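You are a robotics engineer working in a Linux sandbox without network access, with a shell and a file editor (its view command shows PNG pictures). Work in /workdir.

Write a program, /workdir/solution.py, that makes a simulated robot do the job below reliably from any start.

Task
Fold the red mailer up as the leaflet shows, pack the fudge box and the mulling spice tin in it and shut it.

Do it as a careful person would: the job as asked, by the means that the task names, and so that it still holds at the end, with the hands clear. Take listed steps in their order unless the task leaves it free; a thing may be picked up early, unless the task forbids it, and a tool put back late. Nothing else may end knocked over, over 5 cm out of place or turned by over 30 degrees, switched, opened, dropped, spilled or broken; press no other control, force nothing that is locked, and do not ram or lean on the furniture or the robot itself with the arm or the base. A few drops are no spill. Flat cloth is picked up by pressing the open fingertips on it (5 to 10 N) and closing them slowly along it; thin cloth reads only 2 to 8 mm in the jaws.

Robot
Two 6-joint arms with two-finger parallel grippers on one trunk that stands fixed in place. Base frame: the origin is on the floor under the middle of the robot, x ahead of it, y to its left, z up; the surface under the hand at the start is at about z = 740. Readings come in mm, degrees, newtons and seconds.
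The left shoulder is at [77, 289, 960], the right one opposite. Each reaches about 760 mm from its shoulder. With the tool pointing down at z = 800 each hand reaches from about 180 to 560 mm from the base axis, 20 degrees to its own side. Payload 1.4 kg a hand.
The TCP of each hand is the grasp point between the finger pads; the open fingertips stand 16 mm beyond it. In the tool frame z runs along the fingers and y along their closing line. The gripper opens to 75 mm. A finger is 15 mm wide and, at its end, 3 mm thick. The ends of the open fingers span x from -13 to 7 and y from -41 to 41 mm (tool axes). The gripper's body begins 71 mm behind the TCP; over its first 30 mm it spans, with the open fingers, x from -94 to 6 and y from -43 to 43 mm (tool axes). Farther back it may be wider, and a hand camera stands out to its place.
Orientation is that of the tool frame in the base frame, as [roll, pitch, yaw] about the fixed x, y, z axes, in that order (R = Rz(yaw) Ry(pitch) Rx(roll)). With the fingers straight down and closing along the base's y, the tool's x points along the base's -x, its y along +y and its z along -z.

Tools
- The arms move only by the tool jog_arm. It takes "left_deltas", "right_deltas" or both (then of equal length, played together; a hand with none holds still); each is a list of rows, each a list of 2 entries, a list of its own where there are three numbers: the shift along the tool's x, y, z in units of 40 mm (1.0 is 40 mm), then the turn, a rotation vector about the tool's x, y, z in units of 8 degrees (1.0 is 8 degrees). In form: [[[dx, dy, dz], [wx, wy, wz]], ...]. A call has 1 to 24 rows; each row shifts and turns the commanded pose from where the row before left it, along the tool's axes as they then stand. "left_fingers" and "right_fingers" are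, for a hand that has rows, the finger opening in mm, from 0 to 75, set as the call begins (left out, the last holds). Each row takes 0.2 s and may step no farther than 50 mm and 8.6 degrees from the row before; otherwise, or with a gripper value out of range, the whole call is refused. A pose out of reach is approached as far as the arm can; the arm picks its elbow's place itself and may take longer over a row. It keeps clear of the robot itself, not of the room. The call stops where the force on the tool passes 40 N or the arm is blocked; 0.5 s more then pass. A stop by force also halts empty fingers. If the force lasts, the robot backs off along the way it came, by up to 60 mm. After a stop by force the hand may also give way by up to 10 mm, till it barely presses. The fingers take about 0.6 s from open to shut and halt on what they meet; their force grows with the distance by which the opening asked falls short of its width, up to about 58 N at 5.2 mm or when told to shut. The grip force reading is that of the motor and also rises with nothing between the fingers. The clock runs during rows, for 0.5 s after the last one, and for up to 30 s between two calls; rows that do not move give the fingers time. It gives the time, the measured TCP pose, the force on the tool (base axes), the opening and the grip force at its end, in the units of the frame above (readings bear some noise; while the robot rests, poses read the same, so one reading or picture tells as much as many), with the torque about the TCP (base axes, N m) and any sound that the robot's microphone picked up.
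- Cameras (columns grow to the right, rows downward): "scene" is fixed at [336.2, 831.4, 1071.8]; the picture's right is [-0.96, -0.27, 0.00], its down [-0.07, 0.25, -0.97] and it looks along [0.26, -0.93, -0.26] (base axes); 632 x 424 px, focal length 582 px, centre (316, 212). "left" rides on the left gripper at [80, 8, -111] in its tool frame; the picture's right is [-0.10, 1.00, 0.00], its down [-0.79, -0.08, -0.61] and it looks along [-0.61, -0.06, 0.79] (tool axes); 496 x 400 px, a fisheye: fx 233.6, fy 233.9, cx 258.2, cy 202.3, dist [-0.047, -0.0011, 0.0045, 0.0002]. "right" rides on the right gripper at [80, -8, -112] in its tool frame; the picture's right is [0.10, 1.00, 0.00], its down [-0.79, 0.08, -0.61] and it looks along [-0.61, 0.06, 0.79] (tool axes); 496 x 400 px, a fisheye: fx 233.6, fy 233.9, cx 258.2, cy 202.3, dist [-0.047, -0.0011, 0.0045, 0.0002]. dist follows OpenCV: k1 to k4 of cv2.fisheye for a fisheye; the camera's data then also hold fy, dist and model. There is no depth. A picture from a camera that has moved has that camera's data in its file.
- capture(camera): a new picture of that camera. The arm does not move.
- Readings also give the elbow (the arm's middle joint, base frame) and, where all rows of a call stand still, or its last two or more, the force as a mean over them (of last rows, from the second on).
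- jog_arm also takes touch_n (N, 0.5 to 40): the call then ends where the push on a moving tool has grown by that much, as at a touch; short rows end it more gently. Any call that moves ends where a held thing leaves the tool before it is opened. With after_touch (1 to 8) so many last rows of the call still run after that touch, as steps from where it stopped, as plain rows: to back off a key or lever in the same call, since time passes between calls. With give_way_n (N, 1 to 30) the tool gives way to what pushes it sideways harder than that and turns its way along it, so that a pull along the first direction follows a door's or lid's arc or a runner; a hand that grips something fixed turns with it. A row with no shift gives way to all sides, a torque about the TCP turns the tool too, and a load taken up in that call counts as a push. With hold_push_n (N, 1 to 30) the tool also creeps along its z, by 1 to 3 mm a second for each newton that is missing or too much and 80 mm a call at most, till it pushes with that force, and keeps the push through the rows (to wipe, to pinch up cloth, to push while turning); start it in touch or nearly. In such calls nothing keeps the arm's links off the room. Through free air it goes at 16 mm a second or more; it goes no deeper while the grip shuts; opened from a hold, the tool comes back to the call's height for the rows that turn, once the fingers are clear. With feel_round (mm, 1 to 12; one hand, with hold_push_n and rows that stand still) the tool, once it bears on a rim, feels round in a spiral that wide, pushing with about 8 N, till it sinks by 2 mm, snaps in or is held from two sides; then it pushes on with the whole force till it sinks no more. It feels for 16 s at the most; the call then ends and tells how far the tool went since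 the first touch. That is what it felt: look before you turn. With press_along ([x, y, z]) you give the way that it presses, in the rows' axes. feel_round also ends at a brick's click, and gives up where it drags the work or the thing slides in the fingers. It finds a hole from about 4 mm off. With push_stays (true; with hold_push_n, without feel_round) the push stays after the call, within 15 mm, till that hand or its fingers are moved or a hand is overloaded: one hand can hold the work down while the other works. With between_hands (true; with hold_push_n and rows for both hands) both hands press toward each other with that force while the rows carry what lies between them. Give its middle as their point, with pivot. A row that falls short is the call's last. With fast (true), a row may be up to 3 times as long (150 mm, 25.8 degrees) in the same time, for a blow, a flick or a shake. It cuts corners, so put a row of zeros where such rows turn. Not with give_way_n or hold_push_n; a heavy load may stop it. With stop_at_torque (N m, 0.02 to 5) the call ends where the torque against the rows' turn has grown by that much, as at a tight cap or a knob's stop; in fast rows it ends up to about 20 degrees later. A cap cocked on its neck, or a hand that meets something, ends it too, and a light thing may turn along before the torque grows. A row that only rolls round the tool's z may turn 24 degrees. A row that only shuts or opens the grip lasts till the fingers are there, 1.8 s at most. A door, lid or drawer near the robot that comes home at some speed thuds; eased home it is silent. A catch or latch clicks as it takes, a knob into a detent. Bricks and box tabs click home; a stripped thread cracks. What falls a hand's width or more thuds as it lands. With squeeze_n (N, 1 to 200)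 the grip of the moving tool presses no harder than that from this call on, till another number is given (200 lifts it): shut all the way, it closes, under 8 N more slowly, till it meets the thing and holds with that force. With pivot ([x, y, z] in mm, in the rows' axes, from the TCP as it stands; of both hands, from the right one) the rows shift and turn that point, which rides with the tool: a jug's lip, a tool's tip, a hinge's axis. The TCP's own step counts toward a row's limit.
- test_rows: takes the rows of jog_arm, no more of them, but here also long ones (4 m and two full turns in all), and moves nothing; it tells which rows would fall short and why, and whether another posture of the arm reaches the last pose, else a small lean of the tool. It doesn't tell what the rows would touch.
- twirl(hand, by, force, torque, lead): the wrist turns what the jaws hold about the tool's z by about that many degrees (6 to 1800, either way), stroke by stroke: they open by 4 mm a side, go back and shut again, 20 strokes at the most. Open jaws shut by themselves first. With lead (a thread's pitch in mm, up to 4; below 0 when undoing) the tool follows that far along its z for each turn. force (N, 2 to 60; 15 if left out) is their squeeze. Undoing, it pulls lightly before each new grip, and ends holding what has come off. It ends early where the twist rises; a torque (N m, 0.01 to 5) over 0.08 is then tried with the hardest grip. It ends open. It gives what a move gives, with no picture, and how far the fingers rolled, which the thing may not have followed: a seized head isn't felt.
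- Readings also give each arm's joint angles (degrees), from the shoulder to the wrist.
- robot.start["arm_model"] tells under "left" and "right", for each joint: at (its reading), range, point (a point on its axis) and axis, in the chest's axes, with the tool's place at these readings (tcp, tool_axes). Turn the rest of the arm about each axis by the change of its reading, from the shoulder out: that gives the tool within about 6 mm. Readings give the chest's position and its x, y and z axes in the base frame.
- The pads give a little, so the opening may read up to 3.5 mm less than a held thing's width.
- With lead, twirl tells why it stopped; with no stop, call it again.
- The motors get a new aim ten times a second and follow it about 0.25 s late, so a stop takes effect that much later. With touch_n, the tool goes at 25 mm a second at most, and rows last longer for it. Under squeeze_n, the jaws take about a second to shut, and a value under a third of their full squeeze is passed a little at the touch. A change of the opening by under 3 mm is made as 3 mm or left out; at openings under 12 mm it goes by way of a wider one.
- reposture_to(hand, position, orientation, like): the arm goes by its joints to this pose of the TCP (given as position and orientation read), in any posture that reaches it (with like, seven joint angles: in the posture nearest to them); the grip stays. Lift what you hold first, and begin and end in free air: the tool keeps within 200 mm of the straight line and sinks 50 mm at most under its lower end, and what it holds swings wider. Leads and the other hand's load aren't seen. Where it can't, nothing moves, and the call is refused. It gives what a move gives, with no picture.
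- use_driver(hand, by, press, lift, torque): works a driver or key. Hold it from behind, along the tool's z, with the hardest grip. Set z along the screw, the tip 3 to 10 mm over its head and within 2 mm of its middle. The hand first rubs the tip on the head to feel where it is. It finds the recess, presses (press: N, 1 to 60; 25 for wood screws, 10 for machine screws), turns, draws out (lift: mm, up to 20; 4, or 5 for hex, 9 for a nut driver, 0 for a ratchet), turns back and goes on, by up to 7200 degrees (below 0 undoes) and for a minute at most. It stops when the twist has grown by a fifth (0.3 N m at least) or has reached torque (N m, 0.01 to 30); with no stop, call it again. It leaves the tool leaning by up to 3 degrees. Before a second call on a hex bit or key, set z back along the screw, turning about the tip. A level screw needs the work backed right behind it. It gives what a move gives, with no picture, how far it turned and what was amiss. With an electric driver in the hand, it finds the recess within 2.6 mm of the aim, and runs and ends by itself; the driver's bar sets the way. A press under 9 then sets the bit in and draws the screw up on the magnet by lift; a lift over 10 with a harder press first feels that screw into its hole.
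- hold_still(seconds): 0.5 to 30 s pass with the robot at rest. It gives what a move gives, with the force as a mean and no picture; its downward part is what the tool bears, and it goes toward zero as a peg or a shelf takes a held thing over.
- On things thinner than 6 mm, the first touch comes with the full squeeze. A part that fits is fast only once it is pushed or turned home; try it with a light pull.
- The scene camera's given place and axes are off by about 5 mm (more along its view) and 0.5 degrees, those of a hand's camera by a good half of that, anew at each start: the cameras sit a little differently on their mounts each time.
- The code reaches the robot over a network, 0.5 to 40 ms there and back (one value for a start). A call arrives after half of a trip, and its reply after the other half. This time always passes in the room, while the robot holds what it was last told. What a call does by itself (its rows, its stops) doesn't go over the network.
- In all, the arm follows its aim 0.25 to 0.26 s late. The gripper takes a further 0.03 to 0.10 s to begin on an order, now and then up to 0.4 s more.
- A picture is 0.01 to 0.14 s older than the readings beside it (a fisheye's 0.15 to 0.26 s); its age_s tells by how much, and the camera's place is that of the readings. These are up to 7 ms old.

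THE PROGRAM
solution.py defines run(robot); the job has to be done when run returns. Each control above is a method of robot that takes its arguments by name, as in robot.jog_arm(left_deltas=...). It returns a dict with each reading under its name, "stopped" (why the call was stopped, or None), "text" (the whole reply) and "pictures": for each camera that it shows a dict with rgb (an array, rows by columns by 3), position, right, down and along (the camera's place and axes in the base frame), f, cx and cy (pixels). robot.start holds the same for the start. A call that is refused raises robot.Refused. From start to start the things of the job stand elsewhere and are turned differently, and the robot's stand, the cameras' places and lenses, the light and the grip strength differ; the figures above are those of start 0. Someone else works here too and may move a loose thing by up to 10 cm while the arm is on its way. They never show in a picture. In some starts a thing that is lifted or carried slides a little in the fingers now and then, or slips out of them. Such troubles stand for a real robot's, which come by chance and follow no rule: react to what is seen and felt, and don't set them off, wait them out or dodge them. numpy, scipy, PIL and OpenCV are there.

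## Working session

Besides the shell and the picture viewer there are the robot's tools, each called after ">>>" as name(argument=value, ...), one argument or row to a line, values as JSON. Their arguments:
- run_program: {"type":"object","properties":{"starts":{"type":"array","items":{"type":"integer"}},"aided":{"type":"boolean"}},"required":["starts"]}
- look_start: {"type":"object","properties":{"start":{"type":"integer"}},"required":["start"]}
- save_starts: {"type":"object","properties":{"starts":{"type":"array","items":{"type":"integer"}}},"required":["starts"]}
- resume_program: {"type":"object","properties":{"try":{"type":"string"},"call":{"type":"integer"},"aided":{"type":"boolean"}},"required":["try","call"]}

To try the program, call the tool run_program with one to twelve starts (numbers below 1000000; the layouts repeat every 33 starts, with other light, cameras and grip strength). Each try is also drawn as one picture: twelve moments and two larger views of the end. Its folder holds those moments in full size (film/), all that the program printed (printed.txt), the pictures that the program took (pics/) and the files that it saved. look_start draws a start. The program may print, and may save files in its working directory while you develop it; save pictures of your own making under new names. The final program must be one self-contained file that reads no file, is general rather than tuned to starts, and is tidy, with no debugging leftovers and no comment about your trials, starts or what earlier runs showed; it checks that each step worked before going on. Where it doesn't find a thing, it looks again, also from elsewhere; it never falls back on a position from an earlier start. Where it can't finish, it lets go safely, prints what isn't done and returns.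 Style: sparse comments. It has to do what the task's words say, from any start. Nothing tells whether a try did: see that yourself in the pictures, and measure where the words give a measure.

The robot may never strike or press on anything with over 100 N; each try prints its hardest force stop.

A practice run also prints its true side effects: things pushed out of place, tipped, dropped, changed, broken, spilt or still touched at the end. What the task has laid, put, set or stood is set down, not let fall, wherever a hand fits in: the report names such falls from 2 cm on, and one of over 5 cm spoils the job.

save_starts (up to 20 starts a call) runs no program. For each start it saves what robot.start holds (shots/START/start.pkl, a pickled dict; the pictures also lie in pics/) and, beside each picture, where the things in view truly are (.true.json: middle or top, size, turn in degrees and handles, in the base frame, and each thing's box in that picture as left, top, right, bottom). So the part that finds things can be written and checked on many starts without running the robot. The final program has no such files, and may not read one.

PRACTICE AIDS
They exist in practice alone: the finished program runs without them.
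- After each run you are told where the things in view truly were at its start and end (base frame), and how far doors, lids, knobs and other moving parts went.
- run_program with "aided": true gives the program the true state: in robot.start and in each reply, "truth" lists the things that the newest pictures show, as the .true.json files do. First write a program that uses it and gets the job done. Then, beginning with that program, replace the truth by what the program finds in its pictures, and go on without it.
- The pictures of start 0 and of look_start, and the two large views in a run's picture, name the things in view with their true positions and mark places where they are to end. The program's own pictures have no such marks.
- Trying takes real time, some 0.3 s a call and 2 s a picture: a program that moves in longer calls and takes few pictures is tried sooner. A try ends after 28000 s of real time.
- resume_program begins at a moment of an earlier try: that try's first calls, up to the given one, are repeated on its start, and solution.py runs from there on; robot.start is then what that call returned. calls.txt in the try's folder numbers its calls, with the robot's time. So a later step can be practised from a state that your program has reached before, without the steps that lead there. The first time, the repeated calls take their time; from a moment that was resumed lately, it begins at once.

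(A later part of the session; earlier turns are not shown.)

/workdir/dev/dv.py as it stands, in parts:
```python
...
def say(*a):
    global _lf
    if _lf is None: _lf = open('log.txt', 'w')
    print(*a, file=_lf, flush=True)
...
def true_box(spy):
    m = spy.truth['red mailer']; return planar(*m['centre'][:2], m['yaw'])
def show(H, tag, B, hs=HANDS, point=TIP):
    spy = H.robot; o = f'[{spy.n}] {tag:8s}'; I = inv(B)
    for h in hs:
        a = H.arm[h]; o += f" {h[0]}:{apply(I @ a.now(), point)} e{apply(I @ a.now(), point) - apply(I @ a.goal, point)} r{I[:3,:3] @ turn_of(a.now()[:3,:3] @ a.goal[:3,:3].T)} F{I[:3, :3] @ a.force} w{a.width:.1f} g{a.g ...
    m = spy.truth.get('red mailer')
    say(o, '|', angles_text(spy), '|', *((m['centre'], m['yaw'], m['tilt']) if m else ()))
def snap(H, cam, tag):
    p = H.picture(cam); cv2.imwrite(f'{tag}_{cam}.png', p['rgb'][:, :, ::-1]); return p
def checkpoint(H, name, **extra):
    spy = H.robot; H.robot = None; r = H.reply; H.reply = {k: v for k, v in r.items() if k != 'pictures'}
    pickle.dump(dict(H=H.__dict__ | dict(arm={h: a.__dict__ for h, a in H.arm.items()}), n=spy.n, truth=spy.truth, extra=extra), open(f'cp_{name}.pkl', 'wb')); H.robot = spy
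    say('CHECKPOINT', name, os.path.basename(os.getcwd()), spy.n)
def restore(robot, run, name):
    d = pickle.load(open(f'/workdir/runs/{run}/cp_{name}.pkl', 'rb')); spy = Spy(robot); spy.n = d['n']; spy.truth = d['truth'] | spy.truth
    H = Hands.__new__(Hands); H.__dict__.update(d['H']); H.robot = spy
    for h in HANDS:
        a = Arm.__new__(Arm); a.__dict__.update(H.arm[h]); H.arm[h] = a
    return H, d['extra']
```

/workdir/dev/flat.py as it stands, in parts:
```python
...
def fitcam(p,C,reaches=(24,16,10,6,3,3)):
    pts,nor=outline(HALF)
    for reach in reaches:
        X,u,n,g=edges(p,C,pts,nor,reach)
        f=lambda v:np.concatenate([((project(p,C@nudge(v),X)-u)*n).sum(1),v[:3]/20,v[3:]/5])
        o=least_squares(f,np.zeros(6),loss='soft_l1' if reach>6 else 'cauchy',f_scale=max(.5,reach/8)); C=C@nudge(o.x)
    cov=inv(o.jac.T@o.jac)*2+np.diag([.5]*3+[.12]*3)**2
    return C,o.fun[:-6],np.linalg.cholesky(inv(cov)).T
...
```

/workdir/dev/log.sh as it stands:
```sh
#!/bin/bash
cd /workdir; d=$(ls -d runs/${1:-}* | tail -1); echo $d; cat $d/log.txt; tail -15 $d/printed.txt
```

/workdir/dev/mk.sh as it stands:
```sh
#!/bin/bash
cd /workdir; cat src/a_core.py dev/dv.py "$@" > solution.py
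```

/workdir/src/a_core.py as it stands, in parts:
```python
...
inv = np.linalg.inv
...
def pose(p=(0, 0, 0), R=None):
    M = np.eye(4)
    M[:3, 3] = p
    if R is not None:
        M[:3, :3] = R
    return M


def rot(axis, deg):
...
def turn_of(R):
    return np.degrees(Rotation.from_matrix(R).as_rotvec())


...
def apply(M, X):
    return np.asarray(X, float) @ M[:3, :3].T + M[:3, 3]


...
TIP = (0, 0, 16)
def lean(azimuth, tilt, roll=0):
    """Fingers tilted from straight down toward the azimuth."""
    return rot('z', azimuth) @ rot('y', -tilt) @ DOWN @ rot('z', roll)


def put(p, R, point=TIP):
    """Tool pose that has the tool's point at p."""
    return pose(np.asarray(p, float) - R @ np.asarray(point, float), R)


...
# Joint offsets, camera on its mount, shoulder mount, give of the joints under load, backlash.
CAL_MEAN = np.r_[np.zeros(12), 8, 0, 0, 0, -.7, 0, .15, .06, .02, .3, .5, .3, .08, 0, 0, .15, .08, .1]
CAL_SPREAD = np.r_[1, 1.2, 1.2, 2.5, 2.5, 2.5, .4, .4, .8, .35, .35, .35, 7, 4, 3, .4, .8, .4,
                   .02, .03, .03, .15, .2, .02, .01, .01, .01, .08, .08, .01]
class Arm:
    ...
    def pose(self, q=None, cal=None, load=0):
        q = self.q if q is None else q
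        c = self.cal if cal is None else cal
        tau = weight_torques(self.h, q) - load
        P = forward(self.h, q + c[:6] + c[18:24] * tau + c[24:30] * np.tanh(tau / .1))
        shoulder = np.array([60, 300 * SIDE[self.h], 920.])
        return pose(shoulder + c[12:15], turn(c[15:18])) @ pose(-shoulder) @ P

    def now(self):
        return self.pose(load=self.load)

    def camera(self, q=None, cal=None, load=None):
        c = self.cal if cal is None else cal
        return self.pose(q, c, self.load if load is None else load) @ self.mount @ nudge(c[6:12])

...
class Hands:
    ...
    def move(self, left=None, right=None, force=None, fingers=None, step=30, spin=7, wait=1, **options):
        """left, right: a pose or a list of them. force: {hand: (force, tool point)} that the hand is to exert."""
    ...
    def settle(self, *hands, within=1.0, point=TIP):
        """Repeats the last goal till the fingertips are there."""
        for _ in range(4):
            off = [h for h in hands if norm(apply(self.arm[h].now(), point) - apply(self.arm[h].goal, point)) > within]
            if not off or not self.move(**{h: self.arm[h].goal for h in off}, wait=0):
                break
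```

```bash
cd /workdir; dev/log.sh
```

```text
runs/013_start13
left 195 0.52 pred err [-11.8  -9.7  -2.6] fit 0.14 track [-14.5  11.8  -3.6]
left 187 0.4 pred err [ 2.2  0.9 -1.6] fit 0.53 track [ 0.2 -1.7 -3.3]
left 201 0.49 pred err [-3.3  1.2 -0.4] fit 0.6 track [ 1.4  3.6 -0.1]
left 168 0.55 pred err [ 0.6  0.4 -0. ] fit 0.54 track [ 1.7  0.4 -1.2]
left 168 0.37 pred err [-1.1  0.7 -0.4] fit 0.62 track [-0.4  0.1  0.2]
left 143 0.31 pred err [ 0.2 -0.2 -0.5] fit 0.58 track [-1.3  0.7 -1.6]
left 127 0.42 pred err [-1.1  1.9  0.2] fit 0.63 track [-1.6  0.8  0.4]
[ 0.1 -0.   0.7  3.6 -2.8  5.9 -0.  -0.1 -0.4 -0.3  0.1 -0.  19.4  9.8 -2.8  0.2 -0.9 -0.   0.1  0.1  0.   0.2  0.5  0.3  0.1 -0.   0.   0.2  0.1  0.1] [[-1.7 -1.7 -1.5 -1.5 -1.5 -1.6]
 [-0.2 -0.2 -0.2 -0.2 -0.2 -0.3]
 [ 4.3  4.2  3.8  3.9  3.8  4.1]] [[0.2 0.5 0.7 0.4 0.5 0.4]
 [0.3 0.8 0.3 0.3 0.4 0.6]]
skip right (0, 0, 130)
right 194 0.41 pred err [-7.6 -7.6  5.7] fit 0.19 track [-8.4  4.9  5.9]
right 205 0.49 pred err [-2.2 -1.4  1.5] fit 0.43 track [-0.5  1.2  1.3]
right 169 0.53 pred err [ 0.5 -1.2 -1.2] fit 0.5 track [-1.8 -0.6  1.4]
right 181 0.38 pred err [ 1.2  0.6 -0.6] fit 0.47 track [ 0.2 -0.8  0.8]
right 140 0.33 pred err [ 0.  -0.2 -0.5] fit 0.49 track [2.9 2.6 1.5]
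right 132 0.64 pred err [1.3 3.  1.1] fit 0.72 track [ 2.   0.7 -0.2]
[ -0.1  -0.2   0.7  -2.7   1.3   1.9  -0.   -0.3  -0.1   0.   -0.1   0.  -10.6   3.9   0.2  -0.1  -1.5  -0.    0.1   0.1   0.    0.3   0.5   0.3   0.1  -0.    0.    0.1   0.    0.1] [[ 2.1  1.9  2.1  1.8  2.   1.4]
 [ 1.6  1.6  1.7  1.6  1.6  1.7]
 [-0.1  0.1  0.1  0.4  0.2  0.2]] [[0.2 0.8 0.4 0.3 0.5 0.2]
 [0.4 0.6 0.6 0.4 0.4 0.5]]
CHECKPOINT cal 013_start13 31
```

```bash
cd /workdir; sed -i 's/np.zeros(12), 8, 0, 0, 0, -.7, 0/np.zeros(12), 3, 0, 0, 0, -.9, 0/; s/.35, .35, .35, 7, 4, 3, .4, .8, .4/.35, .35, .35, 10, 6, 3, .4, .7, .4/' src/a_core.py
cat >> dev/flat.py <<'E'
def loc(H,h,B,tag='x'):
    """box pose as this hand sees it"""
    arm=H.arm[h]; pic=snap(H,h,tag); C,res,W=fitcam(pic,inv(B)@arm.camera(),(10,6,3,3)); B2=arm.camera()@inv(C)
    say('loc',h,len(res),res.std().round(2),'tip',apply(inv(B2)@arm.now(),TIP),'was',apply(inv(B)@arm.now(),TIP),turn_of((inv(B)@B2)[:3,:3])); return B2
E
cat > dev/e4.py <<'E'
def run(robot):
    H,x=restore(robot,'013_start13','cal'); B=x['B']; h='left'; arm=H.arm[h]
    R0=lean(0,0,0); sg=np.sign(R0[1,1]); X=-40
    far=lambda:(0,arm.width/2*sg,16)
    P=lambda p,a:B@put(p,rot('x',-a)@R0,far())
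    p=np.array([X,-49,3.])
    H.move(left=P(p+[0,0,60],-2.8)); H.move(left=P(p+[0,0,10],-2.8),step=20); H.settle(h); B=loc(H,h,B,'a'); show(H,'above',B,[h],far())
    H.move(left=P(p+[0,0,10],-2.8)); H.settle(h); show(H,'above',B,[h],far())
    H.move(left=P(p+[0,0,-2],-2.8),step=5); show(H,'land',B,[h],far()); loc(H,h,B,'b')
    F=lambda n:{h:(np.array([0,0,-n]),far())}
    H.move(left=P(p,-2.8),force=F(6)); show(H,'6',B,[h],far())
    H.move(left=P(p,-2.8),force=F(12)); show(H,'12',B,[h],far()); loc(H,h,B,'c')
    H.move(left=P(p,-2.8),force=F(12),fingers={h:0},squeeze_n=8,wait=8); show(H,'sq',B,[h],far()); loc(H,h,B,'d')
    p=apply(inv(B)@arm.now(),far()); p[2]=3
    for a in (0,3,6,10,20,30,40):
        H.move(left=P(p,a),force=F(12),spin=3); show(H,f'a{a}',B,[h],far())
        if arm.width<50: break
    snap(H,'scene','e'); snap(H,h,'e'); checkpoint(H,'up',B=B,p=p)
    H.move(fingers={h:75},force=F(12),wait=4); show(H,'open',B,[h],far())
    for i in range(2): H.robot.hold_still(seconds=10); show(H,'open',B,[h],far())
    snap(H,'scene','f')
E
dev/mk.sh dev/flat.py dev/e4.py
```

```text
(no output)
```

>>> resume_program(
  try="013_start13",
  call=31,
  aided=true,
)

```text
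start 13: the program ran to its end; ended at 98 s after 29 calls; force stops 0; side effects: gift box is still touched; picture: runs/014_start13/film.png
truly, at the start (base frame, mm): red mailer middle [406.0, 78.0, 741.0], turned -74.0 degrees; fudge box middle [277.0, 409.0, 749.0], turned -10.0 degrees; red mailer inside top [410.0, 79.0, 743.0], turned -74.0 degrees; mulling spice tin middle [468.0, -221.0, 749.0], turned 7.0 degrees; red mailer left inner wall middle [351.0, 264.0, 741.0], turned to 0.0 degrees (shut 90.0, open 0.0); red mailer right front ear middle [356.0, -57.0, 741.0], turned to -0.0 degrees (shut 90.0, open 0.0); red mailer left wall top middle [361.0, 232.0, 741.0], turned to 0.0 degrees (shut 90.0, open 0.0); red mailer left outer wall middle [371.0, 198.0, 741.0], turned to -0.0 degrees (shut 90.0, open 0.0); red mailer right outer wall middle [442.0, -42.0, 741.0], turned to -0.0 degrees (shut 90.0, open 0.0); red mailer front wall middle [322.0, 53.0, 741.0], turned to 0.0 degrees (shut 90.0, open 0.0); red mailer right wall top middle [452.0, -75.0, 741.0], turned to 0.0 degrees (shut 90.0, open 0.0); red mailer left back ear middle [457.0, 213.0, 741.0], turned to 0.0 degrees (shut 90.0, open 0.0); red mailer left front ear middle [291.0, 164.0, 741.0], turned to -0.0 degrees (shut 90.0, open 0.0); red mailer right inner wall middle [461.0, -108.0, 741.0], turned to 0.0 degrees (shut 90.0, open 0.0); red mailer left lid wing middle [544.0, 229.0, 741.0], turned to 0.0 degrees (shut 90.0, open 0.0); red mailer right back ear middle [522.0, -7.0, 741.0], turned to 0.0 degrees (shut 90.0, open 0.0)
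truly, at the end (base frame, mm): red mailer middle [402.0, 77.0, 741.0], turned -73.0 degrees; fudge box middle [277.0, 409.0, 749.0], turned -10.0 degrees; red mailer inside top [406.0, 78.0, 743.0], turned -73.0 degrees; mulling spice tin middle [468.0, -221.0, 749.0], turned 7.0 degrees; red mailer front wall middle [318.0, 52.0, 742.0], turned to 0.1 degrees (shut 90.0, open 0.0); red mailer left front ear middle [286.0, 162.0, 742.0], turned to 0.0 degrees (shut 90.0, open 0.0); red mailer left outer wall middle [366.0, 197.0, 742.0], turned to 0.0 degrees (shut 90.0, open 0.0); red mailer left wall top middle [356.0, 230.0, 742.0], turned to -0.0 degrees (shut 90.0, open 0.0); red mailer right front ear middle [352.0, -58.0, 742.0], turned to 0.0 degrees (shut 90.0, open 0.0); red mailer back wall middle [487.0, 102.0, 742.0], turned to -0.0 degrees (shut 90.0, open 0.0); red mailer left inner wall middle [346.0, 263.0, 742.0], turned to -0.0 degrees (shut 90.0, open 0.0); red mailer right outer wall middle [438.0, -43.0, 742.0], turned to 0.0 degrees (shut 90.0, open 0.0); red mailer left back ear middle [452.0, 212.0, 742.0], turned to 0.0 degrees (shut 90.0, open 0.0); red mailer right wall top middle [448.0, -76.0, 742.0], turned to -0.0 degrees (shut 90.0, open 0.0); red mailer right back ear middle [518.0, -8.0, 742.0], turned to 0.0 degrees (shut 90.0, open 0.0); red mailer right inner wall middle [458.0, -109.0, 742.0], turned to -0.0 degrees (shut 90.0, open 0.0)
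truly, parts that move: red mailer left inner wall turns from 90 (shut) to 0 (open) degrees: 0 at the start, 0 to 0 on the way, -0 at the end; red mailer right front ear turns from 90 (shut) to 0 (open) degrees: -0 at the start, -0 to -0 on the way, 0 at the end; red mailer left wall top turns from 90 (shut) to 0 (open) degrees: 0 at the start, 0 to 0 on the way, -0 at the end; red mailer left outer wall turns from 90 (shut) to 0 (open) degrees: -0 at the start, -0 to -0 on the way, 0 at the end; red mailer right outer wall turns from 90 (shut) to 0 (open) degrees: -0 at the start, -0 to -0 on the way, 0 at the end; red mailer front wall turns from 90 (shut) to 0 (open) degrees: 0 at the start, 0 to 12.7 on the way, 0.1 at the end; red mailer right wall top turns from 90 (shut) to 0 (open) degrees: 0 at the start, 0 to 0 on the way, -0 at the end; red mailer left back ear turns from 90 (shut) to 0 (open) degrees: 0 at the start, 0 to 0 on the way, 0 at the end
```

```bash
cd /workdir; dev/log.sh
```

```text
runs/014_start13
loc left 102 0.49 tip [-39.2 -87.5  11.1] was [-39.5 -85.6  11.2] [-0.2 -0.1  0.1]
[37] above    l:[-39.2 -50.1  13.1] e[0.5 0.8 0. ] r[ 0.1 -0.2  0.1] F[ 0.3  0.8 -1.2] w74.9 g0 |  | [406.0, 78.0, 741.0] -74.0 0
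[41] above    l:[-40.7 -49.1  12.7] e[-0.7 -0.1 -0.3] r[-0.4 -0.1  0.1] F[-0.5 -1.4 -0.4] w74.9 g0 |  | [406.0, 78.0, 741.0] -74.0 0
[42] land     l:[-38.7 -48.5   3.4] e[1.3 0.5 2.4] r[-0.1 -0.3  0. ] F[0.5 0.4 5.9] w74.9 g0 |  | [406.0, 78.0, 741.0] -74.0 0
loc left 90 0.51 tip [-39.  -86.8  -0.7] was [-38.7 -85.9   1.7] [-0.2  1.  -0.2]
[44] 6        l:[-37.6 -50.2   3.2] e[ 2.4 -1.2  0.2] r[-0.4 -0.4 -0.1] F[0.7 2.5 7.1] w74.9 g0 |  | [406.0, 78.0, 741.0] -74.0 0
[45] 12       l:[-36.6 -50.8   2.9] e[ 3.4 -1.6 -0.1] r[-0.7 -0.9  0.1] F[ 2.1  1.4 14.7] w74.5 g0 |  | [406.0, 78.0, 741.0] -74.0 0
loc left 90 0.51 tip [-39.1 -86.9  -0.7] was [-36.6 -88.    1.5] [-0.2  0.6 -0.4]
[47] sq       l:[-36.9 -52.5   2.8] e[ 3.1 -1.4 -0.1] r[-0.6 -0.8 -0. ] F[ 1.4  1.3 14.1] w70.2 g4 |  | [405.0, 78.0, 742.0] -73.0 0
loc left 89 0.47 tip [-39.3 -85.4  -0.7] was [-36.9 -87.6   1.5] [-0.2  0.6 -0.4]
[49] a0       l:[-37.7 -53.2   3. ] e[-0.8  0.7 -0. ] r[0.2 0.4 0.2] F[ 0.2 -1.1 11.7] w67.5 g8 | F=2 | [406.0, 78.0, 741.0] -73.0 0
[50] a3       l:[-37.9 -53.    3.1] e[-1.  -0.5  0.1] r[0.2 0.4 0.2] F[ 0.3 -0.8 12.1] w67.5 g7 | F=5 | [406.0, 78.0, 741.0] -73.0 0
[51] a6       l:[-38.2 -53.1   3. ] e[-1.3 -0.4 -0. ] r[0.3 0.2 0.3] F[-0.1 -0.6 11.6] w67.1 g6 | F=8 | [406.0, 78.0, 741.0] -73.0 0
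[52] a10      l:[-38.  -53.2   3.3] e[-1.1 -0.7  0.3] r[0.4 0.7 0.2] F[ 1.  -0.7 11.6] w67.1 g5 | F=13 | [406.0, 78.0, 741.0] -73.0 0
[53] a20      l:[-37.6 -55.7   3.9] e[-0.7  3.4 -1.5] r[ 0.5  0.3 -0. ] F[-0.8 -0.1 11.8] w53.0 g0 |  | [404.0, 78.0, 742.0] -73.0 0
[54] a30      l:[-36.2 -60.3   4.9] e[ 0.7  3.7 -4.8] r[ 1.  -0.3 -0.1] F[-0.8 -0.2  6.7] w26.5 g0 |  | [402.0, 77.0, 742.0] -73.0 0
CHECKPOINT up 014_start13 56
[57] open     l:[-37.6 -58.2   4.8] e[ -0.7 -14.7   7. ] r[-3.3  0.6  1. ] F[ 1.6 -1.9 11.5] w73.7 g0 |  | [402.0, 77.0, 742.0] -73.0 0
[58] open     l:[-37.6 -58.2   4.8] e[ -0.7 -14.7   7. ] r[-3.3  0.6  1. ] F[ 1.6 -1.9 11.5] w73.7 g0 |  | [402.0, 77.0, 741.0] -73.0 0
[59] open     l:[-37.6 -58.2   4.8] e[ -0.7 -14.7   7. ] r[-3.3  0.6  1. ] F[ 1.6 -1.9 11.5] w73.7 g0 |  | [402.0, 77.0, 741.0] -73.0 0
```

```bash
cd /workdir; cat > dev/e4.py <<'E'
def run(robot):
    H,x=restore(robot,'013_start13','cal'); B=x['B']; h='left'; arm=H.arm[h]
    R0=lean(0,0,0); sg=np.sign(R0[1,1]); X=-40
    far=lambda:(0,arm.width/2*sg,16)
    P=lambda p,a:B@put(p,rot('x',-a)@R0,far())
    p=np.array([X,-50,3.])
    H.move(left=P(p+[0,0,60],-2.8)); H.move(left=P(p+[0,0,10],-2.8),step=20); H.settle(h); B=loc(H,h,B,'a')
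    H.move(left=P(p+[0,0,10],-2.8)); H.settle(h); show(H,'above',B,[h],far())
    H.move(left=P(p+[0,0,-2],-2.8),step=5); show(H,'land',B,[h],far())
    F=lambda n:{h:(np.array([0,0,-n]),far())}
    N=18
    H.move(left=P(p,-2.8),force=F(N)); show(H,'12',B,[h],far())
    H.move(left=P(p,-2.8),force=F(N),fingers={h:0},squeeze_n=14,wait=8); show(H,'sq',B,[h],far())
    p=apply(inv(B)@arm.now(),far()); p[2]=3
    for a in (0,5,10,15,20,25,30,35,40,45,50):
        H.move(left=P(p,a),force=F(N),spin=3,fingers={h:0},squeeze_n=14); show(H,f'a{a}',B,[h],far())
        if arm.width<50: break
    snap(H,'scene','e'); snap(H,h,'e'); checkpoint(H,'up',B=B,p=p)
    H.move(fingers={h:75},force=F(12),wait=4); show(H,'open',B,[h],far())
    H.move(left=P(p,0),force=F(12)); show(H,'back',B,[h],far())
    for i in range(2): H.robot.hold_still(seconds=10); show(H,'open',B,[h],far())
    snap(H,'scene','f')
E
dev/mk.sh dev/flat.py dev/e4.py
```

```text
(no output)
```

>>> resume_program(
  try="013_start13",
  call=31,
  aided=true,
)

```text
start 13: the program ran to its end; ended at 95 s after 21 calls; force stops 0; side effects: gift box is still touched; picture: runs/015_start13/film.png
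truly, at the start (base frame, mm): red mailer middle [406.0, 78.0, 741.0], turned -74.0 degrees; fudge box middle [277.0, 409.0, 749.0], turned -10.0 degrees; red mailer inside top [410.0, 79.0, 743.0], turned -74.0 degrees; mulling spice tin middle [468.0, -221.0, 749.0], turned 7.0 degrees; red mailer left inner wall middle [351.0, 264.0, 741.0], turned to 0.0 degrees (shut 90.0, open 0.0); red mailer right front ear middle [356.0, -57.0, 741.0], turned to -0.0 degrees (shut 90.0, open 0.0); red mailer left wall top middle [361.0, 232.0, 741.0], turned to 0.0 degrees (shut 90.0, open 0.0); red mailer left outer wall middle [371.0, 198.0, 741.0], turned to -0.0 degrees (shut 90.0, open 0.0); red mailer right outer wall middle [442.0, -42.0, 741.0], turned to -0.0 degrees (shut 90.0, open 0.0); red mailer front wall middle [322.0, 53.0, 741.0], turned to 0.0 degrees (shut 90.0, open 0.0); red mailer right wall top middle [452.0, -75.0, 741.0], turned to 0.0 degrees (shut 90.0, open 0.0); red mailer left back ear middle [457.0, 213.0, 741.0], turned to 0.0 degrees (shut 90.0, open 0.0); red mailer left front ear middle [291.0, 164.0, 741.0], turned to -0.0 degrees (shut 90.0, open 0.0); red mailer right inner wall middle [461.0, -108.0, 741.0], turned to 0.0 degrees (shut 90.0, open 0.0); red mailer left lid wing middle [544.0, 229.0, 741.0], turned to 0.0 degrees (shut 90.0, open 0.0); red mailer right back ear middle [522.0, -7.0, 741.0], turned to 0.0 degrees (shut 90.0, open 0.0)
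truly, at the end (base frame, mm): red mailer middle [404.0, 77.0, 742.0], turned -73.0 degrees; fudge box middle [277.0, 409.0, 749.0], turned -10.0 degrees; red mailer inside top [408.0, 78.0, 743.0], turned -73.0 degrees; mulling spice tin middle [468.0, -221.0, 749.0], turned 7.0 degrees; red mailer front wall middle [320.0, 52.0, 744.0], turned to 5.0 degrees (shut 90.0, open 0.0); red mailer left front ear middle [289.0, 163.0, 744.0], turned to 0.0 degrees (shut 90.0, open 0.0); red mailer left outer wall middle [369.0, 197.0, 742.0], turned to 0.0 degrees (shut 90.0, open 0.0); red mailer right front ear middle [354.0, -57.0, 744.0], turned to 0.0 degrees (shut 90.0, open 0.0); red mailer left wall top middle [359.0, 231.0, 742.0], turned to -0.0 degrees (shut 90.0, open 0.0); red mailer left inner wall middle [349.0, 263.0, 742.0], turned to -0.0 degrees (shut 90.0, open 0.0); red mailer back wall middle [489.0, 102.0, 742.0], turned to -0.0 degrees (shut 90.0, open 0.0); red mailer right outer wall middle [440.0, -43.0, 742.0], turned to 0.0 degrees (shut 90.0, open 0.0); red mailer left back ear middle [455.0, 212.0, 742.0], turned to 0.0 degrees (shut 90.0, open 0.0); red mailer right wall top middle [450.0, -76.0, 742.0], turned to -0.0 degrees (shut 90.0, open 0.0); red mailer right back ear middle [520.0, -8.0, 742.0], turned to 0.0 degrees (shut 90.0, open 0.0); red mailer right inner wall middle [459.0, -109.0, 742.0], turned to -0.0 degrees (shut 90.0, open 0.0)
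truly, parts that move: red mailer left inner wall turns from 90 (shut) to 0 (open) degrees: 0 at the start, 0 to 0 on the way, -0 at the end; red mailer right front ear turns from 90 (shut) to 0 (open) degrees: -0 at the start, -0 to -0 on the way, 0 at the end; red mailer left wall top turns from 90 (shut) to 0 (open) degrees: 0 at the start, 0 to 0 on the way, -0 at the end; red mailer left outer wall turns from 90 (shut) to 0 (open) degrees: -0 at the start, -0 to -0 on the way, 0 at the end; red mailer right outer wall turns from 90 (shut) to 0 (open) degrees: -0 at the start, -0 to -0 on the way, 0 at the end; red mailer front wall turns from 90 (shut) to 0 (open) degrees: 0 at the start, 0 to 18.2 on the way, 5 at the end; red mailer right wall top turns from 90 (shut) to 0 (open) degrees: 0 at the start, 0 to 0 on the way, -0 at the end; red mailer left back ear turns from 90 (shut) to 0 (open) degrees: 0 at the start, 0 to 0 on the way, 0 at the end
```

```bash
cd /workdir; dev/log.sh
```

```text
runs/015_start13
loc left 100 0.49 tip [-40.8 -88.4  11.6] was [-40.8 -86.9  11.1] [-0.2  0.   0. ]
[36] above    l:[-40.1 -49.7  13.2] e[-0.1  0.3  0.2] r[ 0.   0.1 -0. ] F[0.1 0.1 0.4] w74.9 g0 |  | [406.0, 78.0, 741.0] -74.0 0
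[37] land     l:[-37.5 -49.    4.1] e[2.5 1.  3.1] r[ 0.2 -0.3 -0. ] F[0.9 0.1 5.5] w74.9 g0 |  | [406.0, 78.0, 741.0] -74.0 0
[38] 12       l:[-37.3 -52.3   2.5] e[ 2.7 -2.1 -0.5] r[-0.8 -1.1  0.2] F[ 2.6  0.8 21.8] w74.5 g0 |  | [406.0, 78.0, 741.0] -74.0 0
[39] sq       l:[-34.8 -53.2   3.8] e[ 5.2 -0.4  1. ] r[-0.4 -0.7 -0.1] F[ 0.5  0.3 20.5] w69.0 g10 |  | [405.0, 78.0, 741.0] -73.0 0
[40] a0       l:[-36.  -51.5   3.6] e[-1.1  1.7  0.6] r[0.6 0.4 0.3] F[ 1.4  0.  19.6] w69.0 g9 | F=2 | [405.0, 78.0, 741.0] -73.0 0
[41] a5       l:[-36.  -51.7   3.7] e[-1.2  1.7  0.7] r[0.7 1.  0.2] F[ 0.4 -0.8 19.8] w68.6 g9 | F=7 | [405.0, 78.0, 741.0] -73.0 0
[42] a10      l:[-36.6 -52.7   3.7] e[-1.7  1.   0.6] r[0.2 1.  0.2] F[ 1.  -0.3 19.2] w67.5 g10 | F=13 | [405.0, 78.0, 741.0] -73.0 0
[43] a15      l:[-36.6 -52.6   4.3] e[-1.7  0.7  1.3] r[0.8 1.2 0.2] F[ 0.6 -1.3 19.1] w67.1 g9 | F=18 | [405.0, 78.0, 741.0] -73.0 0
[44] a20      l:[-36.2 -56.9   4.5] e[-1.3  0.2  0.1] r[-0.1  0.7 -0. ] F[ 0.3  1.5 17.9] w58.9 g0 | F=5 | [406.0, 78.0, 742.0] -74.0 0
[45] a25      l:[-35.3 -59.6   4.9] e[-0.4  3.1 -2.5] r[ 0.6  0.  -0. ] F[ 0.8  0.8 15.9] w37.8 g0 | F=5 | [404.0, 77.0, 742.0] -73.0 0
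CHECKPOINT up 015_start13 47
[48] open     l:[-36.7 -57.8   4.9] e[ -1.9 -11.8   5.2] r[-2.3  0.6  0.7] F[ 2.3 -0.  12.3] w74.5 g0 | F=5 | [404.0, 77.0, 742.0] -73.0 0
[49] back     l:[-34.5 -59.6   4. ] e[ 0.3 -6.6  1. ] r[-1.8 -0.3  0.6] F[ 2.   0.8 12.6] w74.9 g0 | F=5 | [404.0, 77.0, 742.0] -73.0 0
[50] open     l:[-34.5 -59.6   4. ] e[ 0.3 -6.6  1. ] r[-1.8 -0.3  0.6] F[ 2.   0.8 12.6] w74.9 g0 | F=5 | [404.0, 77.0, 742.0] -73.0 0
[51] open     l:[-34.5 -59.6   4. ] e[ 0.3 -6.6  1. ] r[-1.8 -0.3  0.6] F[ 2.   0.8 12.6] w74.9 g0 | F=5 | [404.0, 77.0, 742.0] -73.0 0
```

```bash
cd /workdir; cat > dev/e4.py <<'E'
def run(robot):
    H,x=restore(robot,'013_start13','cal'); B=x['B']; h='left'; arm=H.arm[h]
    R0=lean(0,0,0); sg=np.sign(R0[1,1]); X=-40
    far=lambda:(0,arm.width/2*sg,16)
    P=lambda p,a:B@put(p,rot('x',-a)@R0,far())
    p=np.array([X,-50,3.])
    H.move(left=P(p+[0,0,60],-2.8)); H.move(left=P(p+[0,0,10],-2.8),step=20); H.settle(h); B=loc(H,h,B,'a')
    H.move(left=P(p+[0,0,10],-2.8)); H.settle(h); show(H,'above',B,[h],far())
    H.move(left=P(p+[0,0,-2],-2.8),step=5); show(H,'land',B,[h],far())
    F=lambda n:{h:(np.array([0,0,-n]),far())}
    N=18
    H.move(left=P(p,-2.8),force=F(N)); show(H,'12',B,[h],far())
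    for k in range(2):
        H.move(left=P(p,-2.8),force=F(N),fingers={h:0},squeeze_n=14,wait=8); show(H,'sq',B,[h],far())
        p=apply(inv(B)@arm.now(),far()); p[2]=3
        H.move(left=[P(p,a) for a in np.arange(3,46,7)],force=F(N),spin=8,wait=0); show(H,f'a',B,[h],far())
        snap(H,'scene',f'e{k}'); snap(H,h,f'e{k}'); show(H,f'a',B,[h],far())
        H.move(fingers={h:75},wait=2); show(H,'open',B,[h],far())
        H.move(left=[P(p,a) for a in np.arange(40,-3,-7)]+[P(p,-2.8)],force=F(N)); show(H,'back',B,[h],far())
        if H.robot.truth['front wall']['now']>20: break
    checkpoint(H,'up',B=B,p=p)
    for i in range(2): H.robot.hold_still(seconds=10); show(H,'open',B,[h],far())
    snap(H,'scene','f')
E
dev/mk.sh dev/flat.py dev/e4.py
```

```text
(no output)
```

>>> resume_program(
  try="013_start13",
  call=31,
  aided=true,
)

```text
start 13: the program ran to its end; ended at 101 s after 25 calls; force stops 0; side effects: gift box front is still touched; picture: runs/016_start13/film.png
truly, at the start (base frame, mm): red mailer middle [406.0, 78.0, 741.0], turned -74.0 degrees; fudge box middle [277.0, 409.0, 749.0], turned -10.0 degrees; red mailer inside top [410.0, 79.0, 743.0], turned -74.0 degrees; mulling spice tin middle [468.0, -221.0, 749.0], turned 7.0 degrees; red mailer left inner wall middle [351.0, 264.0, 741.0], turned to 0.0 degrees (shut 90.0, open 0.0); red mailer right front ear middle [356.0, -57.0, 741.0], turned to -0.0 degrees (shut 90.0, open 0.0); red mailer left wall top middle [361.0, 232.0, 741.0], turned to 0.0 degrees (shut 90.0, open 0.0); red mailer left outer wall middle [371.0, 198.0, 741.0], turned to -0.0 degrees (shut 90.0, open 0.0); red mailer right outer wall middle [442.0, -42.0, 741.0], turned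 to -0.0 degrees (shut 90.0, open 0.0); red mailer front wall middle [322.0, 53.0, 741.0], turned to 0.0 degrees (shut 90.0, open 0.0); red mailer right wall top middle [452.0, -75.0, 741.0], turned to 0.0 degrees (shut 90.0, open 0.0); red mailer left back ear middle [457.0, 213.0, 741.0], turned to 0.0 degrees (shut 90.0, open 0.0); red mailer left front ear middle [291.0, 164.0, 741.0], turned to -0.0 degrees (shut 90.0, open 0.0); red mailer right inner wall middle [461.0, -108.0, 741.0], turned to 0.0 degrees (shut 90.0, open 0.0); red mailer left lid wing middle [544.0, 229.0, 741.0], turned to 0.0 degrees (shut 90.0, open 0.0); red mailer right back ear middle [522.0, -7.0, 741.0], turned to 0.0 degrees (shut 90.0, open 0.0)
truly, at the end (base frame, mm): red mailer middle [405.0, 78.0, 742.0], turned -73.0 degrees; fudge box middle [277.0, 409.0, 749.0], turned -10.0 degrees; red mailer inside top [409.0, 79.0, 743.0], turned -73.0 degrees; mulling spice tin middle [468.0, -221.0, 749.0], turned 7.0 degrees; red mailer front wall middle [323.0, 53.0, 751.0], turned to 18.4 degrees (shut 90.0, open 0.0); red mailer left front ear middle [291.0, 164.0, 751.0], turned to 0.0 degrees (shut 90.0, open 0.0); red mailer left outer wall middle [369.0, 198.0, 742.0], turned to 0.1 degrees (shut 90.0, open 0.0); red mailer right front ear middle [357.0, -56.0, 751.0], turned to 0.0 degrees (shut 90.0, open 0.0); red mailer left wall top middle [359.0, 231.0, 742.0], turned to -0.0 degrees (shut 90.0, open 0.0); red mailer left inner wall middle [349.0, 264.0, 742.0], turned to -0.0 degrees (shut 90.0, open 0.0); red mailer back wall middle [490.0, 104.0, 742.0], turned to -0.0 degrees (shut 90.0, open 0.0); red mailer right outer wall middle [441.0, -41.0, 742.0], turned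 to 0.2 degrees (shut 90.0, open 0.0); red mailer left back ear middle [455.0, 213.0, 742.0], turned to 0.0 degrees (shut 90.0, open 0.0); red mailer right wall top middle [451.0, -75.0, 742.0], turned to -0.0 degrees (shut 90.0, open 0.0); red mailer right back ear middle [521.0, -7.0, 742.0], turned to 0.0 degrees (shut 90.0, open 0.0); red mailer right inner wall middle [461.0, -108.0, 742.0], turned to -0.0 degrees (shut 90.0, open 0.0)
truly, parts that move: red mailer left inner wall turns from 90 (shut) to 0 (open) degrees: 0 at the start, 0 to 0 on the way, -0 at the end; red mailer right front ear turns from 90 (shut) to 0 (open) degrees: -0 at the start, -0 to -0 on the way, 0 at the end; red mailer left wall top turns from 90 (shut) to 0 (open) degrees: 0 at the start, 0 to 0 on the way, -0 at the end; red mailer left outer wall turns from 90 (shut) to 0 (open) degrees: -0 at the start, -0 to 0.2 on the way, 0.1 at the end; red mailer right outer wall turns from 90 (shut) to 0 (open) degrees: -0 at the start, -0 to 0.2 on the way, 0.2 at the end; red mailer front wall turns from 90 (shut) to 0 (open) degrees: 0 at the start, 0 to 57.7 on the way, 18.4 at the end; red mailer right wall top turns from 90 (shut) to 0 (open) degrees: 0 at the start, 0 to 0 on the way, -0 at the end; red mailer left back ear turns from 90 (shut) to 0 (open) degrees: 0 at the start, 0 to 0 on the way, 0 at the end
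```

```bash
cd /workdir; dev/log.sh
```

```text
runs/016_start13
loc left 100 0.49 tip [-40.8 -88.4  11.6] was [-40.8 -86.9  11.1] [-0.2  0.   0. ]
[39] above    l:[-39.1 -49.6  13.6] e[0.9 0.4 0.6] r[ 0.1 -0.2  0.1] F[ 0.1 -0.1  1.1] w74.9 g0 |  | [406.0, 78.0, 741.0] -74.0 0
[40] land     l:[-40.1 -50.2   3.8] e[-0.1 -0.2  2.8] r[-0.2  0.1  0.1] F[0.2 0.  5.6] w74.9 g0 |  | [406.0, 78.0, 741.0] -74.0 0
[41] 12       l:[-37.3 -51.4   3.2] e[ 2.7 -1.4  0.2] r[-0.4 -0.7  0.1] F[-0.5  1.5 22.2] w74.9 g0 |  | [406.0, 78.0, 741.0] -74.0 0
[42] sq       l:[-37.6 -53.    3.4] e[2.4 0.7 0.5] r[-0.3 -0.2 -0. ] F[ 0.8  0.5 20.6] w67.5 g14 |  | [405.0, 78.0, 742.0] -74.0 0
[43] a        l:[-37.7 -57.1   5.8] e[-0.   4.7 -6. ] r[ 1.2 -0.5 -0.4] F[ 0.4  0.7 15.2] w42.5 g0 | F=15 | [407.0, 78.0, 742.0] -74.0 0
[45] a        l:[-37.7 -57.1   5.8] e[-0.   4.7 -6. ] r[ 1.2 -0.5 -0.4] F[ 0.4  0.7 15.2] w42.5 g0 | F=15 | [407.0, 78.0, 742.0] -74.0 0
[46] open     l:[-37.2 -57.3   6.7] e[ 0.4 -6.8  6.2] r[-1.6  0.5  0.9] F[-0.4 -1.2  0.8] w74.5 g0 | F=15 | [407.0, 78.0, 742.0] -74.0 0
[47] back     l:[-36.9 -59.5   3.6] e[ 0.8 -6.5  0.6] r[-1.2 -0.3  0.2] F[ 0.8  0.5 19.9] w74.5 g0 | F=12 | [407.0, 78.0, 742.0] -74.0 0
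[48] sq       l:[-36.5 -60.2   3.3] e[1.1 0.4 0.7] r[-0.   0.1  0.1] F[ 0.7  0.7 19.7] w59.3 g9 | F=11 | [405.0, 78.0, 742.0] -73.0 0
[49] a        l:[-38.  -59.    5.5] e[-1.5  1.7  2. ] r[ 0.8  0.8 -0.3] F[-0.  -0.8 19.2] w57.7 g11 | F=58 | [405.0, 78.0, 741.0] -73.0 0
[51] a        l:[-38.  -59.    5.5] e[-1.5  1.7  2. ] r[ 0.8  0.8 -0.3] F[-0.  -0.8 19.2] w57.7 g11 | F=58 | [405.0, 78.0, 741.0] -73.0 0
[52] open     l:[-38.3 -58.7   5.6] e[-1.8 -4.   8.1] r[-1.1  1.   0.4] F[-0.6 -1.   2.7] w74.9 g0 | F=25 | [405.0, 78.0, 742.0] -73.0 0
[53] back     l:[-36.7 -61.5   3.8] e[-0.1 -1.3  0.8] r[-0.7 -0.3  0.4] F[ 1.7  1.6 19.7] w74.9 g0 | F=18 | [405.0, 78.0, 742.0] -73.0 0
CHECKPOINT up 016_start13 53
[54] open     l:[-36.7 -61.5   3.8] e[-0.1 -1.3  0.8] r[-0.7 -0.3  0.4] F[ 1.7  1.6 19.7] w74.9 g0 | F=18 | [405.0, 78.0, 742.0] -73.0 0
[55] open     l:[-36.7 -61.5   3.8] e[-0.1 -1.3  0.8] r[-0.7 -0.3  0.4] F[ 1.7  1.6 19.7] w74.9 g0 | F=18 | [405.0, 78.0, 742.0] -73.0 0
```

```bash
cd /workdir; cat > dev/e4.py <<'E'
def run(robot):
    H,x=restore(robot,'013_start13','cal'); B=x['B']; h='left'; arm=H.arm[h]; spy=H.robot
    R0=lean(0,0,0); sg=np.sign(R0[1,1]); X=-40
    far=lambda:(0,arm.width/2*sg,16)
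    P=lambda p,a:B@put(p,rot('x',-a)@R0,far())
    F=lambda n:{h:(np.array([0,0,-n]),far())}
    N=18; wall=lambda:spy.truth['front wall']['now']
    H.move(left=P([X,-50,80],-2.8))
    for k,end in enumerate((35,45,55,55)):
        if wall()>55: break
        p=np.array([X,-51,3.]); B=true_box(spy)
        H.move(left=P(p+[0,0,10],-2.8),step=20); H.settle(h)
        H.move(left=P(p+[0,0,-2],-2.8),step=5); H.move(left=P(p,-2.8),force=F(N)); show(H,'land',B,[h],far())
        H.move(left=P(p,-2.8),force=F(N),fingers={h:0},squeeze_n=14,wait=8); show(H,'sq',B,[h],far())
        p=apply(inv(B)@arm.now(),far()); p[2]=3
        H.move(left=[P(p,a) for a in np.arange(3,end,7)]+[P(p,end)],force=F(N),spin=8,wait=0); show(H,f'a',B,[h],far())
        H.move(left=arm.now()@pose([0,0,-30]),fingers={h:75},step=8); show(H,'open',B,[h],far())
        H.move(left=P([X,-51,90],-2.8)); show(H,'away',B,[h],far())
        H.robot.hold_still(seconds=10); show(H,'10s',B,[h],far())
    checkpoint(H,'up',B=B)
    # face grasp
    for end in (90,110,130,145):
        B=true_box(spy); th=wall()
        G=lambda t,r=35:B@pose([0,-56.5,1.5],rot('x',90-t))@put([X,0,r],R0,(0,0,0))
        t0=max(th,70)
        H.move(left=G(t0,100)); H.move(left=G(t0)); H.move(fingers={h:0},squeeze_n=14,wait=10); show(H,'grasp',B,[h])
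        H.move(left=[G(t) for t in np.linspace(t0,end,8)]); show(H,f'to{end}',B,[h])
        snap(H,'scene',f'g{end}')
        H.move(left=G(end,100),fingers={h:75},step=10); show(H,'away',B,[h])
        H.robot.hold_still(seconds=20); show(H,'20s',B,[h])
    snap(H,'scene','f')
E
dev/mk.sh dev/flat.py dev/e4.py
```

```text
(no output)
```

>>> resume_program(
  try="013_start13",
  call=31,
  aided=true,
)

```text
start 13: the program crashed; ended at 112 s after 25 calls; force stops 0; side effects: gift box is still touched; gift box front is still touched; picture: runs/017_start13/film.png
truly, at the start (base frame, mm): red mailer middle [406.0, 78.0, 741.0], turned -74.0 degrees; fudge box middle [277.0, 409.0, 749.0], turned -10.0 degrees; red mailer inside top [410.0, 79.0, 743.0], turned -74.0 degrees; mulling spice tin middle [468.0, -221.0, 749.0], turned 7.0 degrees; red mailer left inner wall middle [351.0, 264.0, 741.0], turned to 0.0 degrees (shut 90.0, open 0.0); red mailer right front ear middle [356.0, -57.0, 741.0], turned to -0.0 degrees (shut 90.0, open 0.0); red mailer left wall top middle [361.0, 232.0, 741.0], turned to 0.0 degrees (shut 90.0, open 0.0); red mailer left outer wall middle [371.0, 198.0, 741.0], turned to -0.0 degrees (shut 90.0, open 0.0); red mailer right outer wall middle [442.0, -42.0, 741.0], turned to -0.0 degrees (shut 90.0, open 0.0); red mailer front wall middle [322.0, 53.0, 741.0], turned to 0.0 degrees (shut 90.0, open 0.0); red mailer right wall top middle [452.0, -75.0, 741.0], turned to 0.0 degrees (shut 90.0, open 0.0); red mailer left back ear middle [457.0, 213.0, 741.0], turned to 0.0 degrees (shut 90.0, open 0.0); red mailer left front ear middle [291.0, 164.0, 741.0], turned to -0.0 degrees (shut 90.0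, open 0.0); red mailer right inner wall middle [461.0, -108.0, 741.0], turned to 0.0 degrees (shut 90.0, open 0.0); red mailer left lid wing middle [544.0, 229.0, 741.0], turned to 0.0 degrees (shut 90.0, open 0.0); red mailer right back ear middle [522.0, -7.0, 741.0], turned to 0.0 degrees (shut 90.0, open 0.0)
truly, at the end (base frame, mm): red mailer middle [400.0, 76.0, 742.0], turned -73.0 degrees; fudge box middle [277.0, 409.0, 749.0], turned -10.0 degrees; red mailer inside top [404.0, 78.0, 743.0], turned -73.0 degrees; mulling spice tin middle [468.0, -221.0, 749.0], turned 7.0 degrees; red mailer front wall middle [321.0, 52.0, 759.0], turned to 33.3 degrees (shut 90.0, open 0.0); red mailer left front ear middle [288.0, 162.0, 758.0], turned to 0.0 degrees (shut 90.0, open 0.0); red mailer left outer wall middle [363.0, 196.0, 742.0], turned to 0.0 degrees (shut 90.0, open 0.0); red mailer left wall top middle [352.0, 229.0, 742.0], turned to -0.0 degrees (shut 90.0, open 0.0); red mailer right front ear middle [356.0, -58.0, 758.0], turned to 0.0 degrees (shut 90.0, open 0.0); red mailer back wall middle [484.0, 103.0, 742.0], turned to 0.0 degrees (shut 90.0, open 0.0); red mailer left inner wall middle [342.0, 262.0, 742.0], turned to -0.0 degrees (shut 90.0, open 0.0); red mailer right outer wall middle [437.0, -43.0, 742.0], turned to 0.0 degrees (shut 90.0, open 0.0); red mailer left back ear middle [448.0, 212.0, 742.0], turned to 0.0 degrees (shut 90.0, open 0.0); red mailer right wall top middle [447.0, -76.0, 742.0], turned to -0.0 degrees (shut 90.0, open 0.0); red mailer right back ear middle [517.0, -8.0, 742.0], turned to 0.0 degrees (shut 90.0, open 0.0); red mailer right inner wall middle [458.0, -109.0, 742.0], turned to -0.0 degrees (shut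 90.0, open 0.0)
truly, parts that move: red mailer left inner wall turns from 90 (shut) to 0 (open) degrees: 0 at the start, 0 to 0 on the way, -0 at the end; red mailer right front ear turns from 90 (shut) to 0 (open) degrees: -0 at the start, -0 to -0 on the way, 0 at the end; red mailer left wall top turns from 90 (shut) to 0 (open) degrees: 0 at the start, 0 to 0 on the way, -0 at the end; red mailer left outer wall turns from 90 (shut) to 0 (open) degrees: -0 at the start, -0 to -0 on the way, 0 at the end; red mailer right outer wall turns from 90 (shut) to 0 (open) degrees: -0 at the start, -0 to -0 on the way, 0 at the end; red mailer front wall turns from 90 (shut) to 0 (open) degrees: 0 at the start, 0 to 57.2 on the way, 33.3 at the end; red mailer right wall top turns from 90 (shut) to 0 (open) degrees: 0 at the start, 0 to 0 on the way, -0 at the end; red mailer left back ear turns from 90 (shut) to 0 (open) degrees: 0 at the start, 0 to 0 on the way, 0 at the end
Traceback (most recent call last):
  File "solution.py", line 511, in run
    H.move(left=[P(p,a) for a in np.arange(3,end,7)]+[P(p,end)],force=F(N),spin=8,wait=0); show(H,f'a',B,[h],far())
    ~~~~~~^^^^^^^^^^^^^^^^^^^^^^^^^^^^^^^^^^^^^^^^^^^^^^^^^^^^^^^^^^^^^^^^^^^^^^^^^^^^^^^
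  File "solution.py", line 318, in move
    aims[h], heading[h] = self.aims_for(h, poses[h], (force or {}).get(h))
                          ~~~~~~~~~~~~~^^^^^^^^^^^^^^^^^^^^^^^^^^^^^^^^^^^
  File "solution.py", line 343, in aims_for
    raise Trouble('a pose is out of the %s arm\'s reach' % h)
<run_path>.Trouble: a pose is out of the left arm's reach
```

```bash
cd /workdir; dev/log.sh
```

```text
runs/017_start13
[36] land     l:[-37.1 -52.8   2.8] e[ 2.9 -1.8 -0.2] r[-1.1 -0.8  0.3] F[ 0.2  1.3 19.3] w74.9 g0 |  | [406.0, 78.0, 742.0] -74.0 0
[37] sq       l:[-36.5 -55.5   3.2] e[3.5 0.2 0.4] r[-0.5 -0.8  0.1] F[ 0.9  1.8 18.5] w65.5 g14 |  | [405.0, 78.0, 742.0] -73.0 0
[38] a        l:[-35.1 -65.    5.3] e[ 1.4  6.8 -9.1] r[ 1.2 -0.6 -0.6] F[-0.2  1.5 16.2] w25.7 g0 | F=10 | [402.0, 76.0, 742.0] -73.0 0
[39] open     l:[-33.2 -27.8  15.1] e[ 1.6  0.1 -1.5] r[-0.1 -0.3 -0.1] F[-0.7 -1.3  0.5] w74.9 g0 | F=10 | [404.0, 78.0, 742.0] -73.0 0
[40] away     l:[-41.5 -50.4  89.7] e[-1.5  0.6 -0.3] r[ 0.1 -0.1  0.5] F[0.9 0.9 0. ] w74.9 g0 | F=10 | [404.0, 78.0, 742.0] -73.0 0
[41] 10s      l:[-41.5 -50.4  89.7] e[-1.5  0.6 -0.3] r[ 0.1 -0.1  0.5] F[0.9 0.9 0. ] w74.9 g0 | F=10 | [404.0, 78.0, 742.0] -73.0 0
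[46] land     l:[-38.2 -52.8   2.7] e[ 1.8 -1.8 -0.3] r[-1.  -0.5  0.3] F[ 0.1  0.7 20.4] w74.9 g0 | F=10 | [404.0, 78.0, 742.0] -73.0 0
[47] sq       l:[-38.1 -56.5   3.1] e[ 1.9 -0.3  0.3] r[-0.4 -0.5  0. ] F[ 1.6  2.5 18.2] w64.4 g10 | F=10 | [402.0, 77.0, 742.0] -73.0 0
[48] a        l:[-39.1 -57.8   5.2] e[-1.  1. -0.] r[ 0.3  0.4 -0.1] F[ 0.1 -0.6 19.1] w58.1 g12 | F=57 | [403.0, 77.0, 741.0] -73.0 0
[49] open     l:[-32.5 -25.9  12.5] e[ 6.4  4.9 -8.1] r[ 1.3 -1.7 -0. ] F[-1.4 -1.5 -0.2] w74.9 g0 | F=24 | [404.0, 77.0, 742.0] -73.0 0
[50] away     l:[-39.7 -51.4  89.8] e[ 0.3 -0.4 -0.2] r[-0.1  0.  -0.1] F[ 1.3  1.1 -0.6] w74.9 g0 | F=24 | [404.0, 77.0, 742.0] -73.0 0
[51] 10s      l:[-39.7 -51.4  89.8] e[ 0.3 -0.4 -0.2] r[-0.1  0.  -0.1] F[ 1.3  1.1 -0.6] w74.9 g0 | F=24 | [404.0, 77.0, 742.0] -73.0 0
[55] land     l:[-38.1 -53.6   2.8] e[ 1.9 -2.6 -0.2] r[-1.1 -0.7  0.1] F[ 1.  -0.1 20.5] w74.9 g0 | F=24 | [404.0, 77.0, 741.0] -73.0 0
[56] sq       l:[-37.7 -61.3   2.8] e[2.3 1.5 0.4] r[ 0.1 -0.2  0.1] F[ 1.4  2.3 20.8] w51.1 g8 | F=33 | [400.0, 76.0, 742.0] -73.0 0
Traceback (most recent call last):
  File "solution.py", line 511, in run
    H.move(left=[P(p,a) for a in np.arange(3,end,7)]+[P(p,end)],force=F(N),spin=8,wait=0); show(H,f'a',B,[h],far())
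    ~~~~~~^^^^^^^^^^^^^^^^^^^^^^^^^^^^^^^^^^^^^^^^^^^^^^^^^^^^^^^^^^^^^^^^^^^^^^^^^^^^^^^
  File "solution.py", line 318, in move
    aims[h], heading[h] = self.aims_for(h, poses[h], (force or {}).get(h))
                          ~~~~~~~~~~~~~^^^^^^^^^^^^^^^^^^^^^^^^^^^^^^^^^^^
  File "solution.py", line 343, in aims_for
    raise Trouble('a pose is out of the %s arm\'s reach' % h)
<run_path>.Trouble: a pose is out of the left arm's reach
```

```bash
cd /workdir; cat > dev/e4.py <<'E'
def run(robot):
    H,x=restore(robot,'013_start13','cal'); B=x['B']; h='left'; arm=H.arm[h]; spy=H.robot
    R0=lean(0,0,0); sg=np.sign(R0[1,1]); X=-40
    far=lambda:(0,arm.width/2*sg,16)
    P=lambda p,a:B@put(p,rot('x',-a)@R0,far())
    F=lambda n:{h:(np.array([0,0,-n]),far())}
    N=18; wall=lambda:spy.truth['front wall']['now']
    H.move(left=P([X,-50,80],-2.8))
    for k,end in enumerate((35,42,42,42)):
        p=np.array([X,-49,3.]); B=true_box(spy)
        H.move(left=P(p+[0,0,10],-2.8),step=20); H.settle(h)
        H.move(left=P(p+[0,0,-2],-2.8),step=5); H.move(left=P(p,-2.8),force=F(N)); show(H,'land',B,[h],far())
        H.move(left=P(p,-2.8),force=F(N),fingers={h:0},squeeze_n=14,wait=8); show(H,'sq',B,[h],far())
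        p=apply(inv(B)@arm.now(),far()); p[2]=3
        H.move(left=[P(p,a) for a in np.arange(3,end,7)]+[P(p,end)],force=F(N),spin=8,wait=0); show(H,f'a',B,[h],far())
        if wall()>50: break
        H.move(left=pose([0,0,20])@arm.now(),fingers={h:75},step=8)
        H.move(left=P([X,-51,90],-2.8)); show(H,'away',B,[h],far())
    for a in (30,20,10,0,-10,-10,0,0):
        H.move(left=P(p,a),force=F(10),fingers={h:0},squeeze_n=14,wait=3); show(H,f'a{a}',B,[h],far())
    checkpoint(H,'up',B=B)
    for end in (90,110,125,135):
        B=true_box(spy); th=wall()
        G=lambda t,r=35:B@pose([0,-56.5,1.5],rot('x',90-t))@put([X,0,r],R0,(0,0,0))
        t0=max(th,75)
        if end==90: H.move(left=G(90),fingers={h:40})
        else: H.move(left=G(t0,100)); H.move(left=G(t0))
        H.move(fingers={h:0},squeeze_n=14,wait=10); show(H,'grasp',B,[h])
        try: H.move(left=[G(t) for t in np.linspace(t0,end,8)]); show(H,f'to{end}',B,[h])
        except Trouble: break
        snap(H,'scene',f'g{end}')
        H.move(fingers={h:75},wait=3);  show(H,'open',B,[h])
        H.move(left=pose([0,0,70])@G(end),step=10); show(H,'away',B,[h])
        H.robot.hold_still(seconds=20); show(H,'20s',B,[h])
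    snap(H,'scene','f')
E
dev/mk.sh dev/flat.py dev/e4.py
```

```text
(no output)
```

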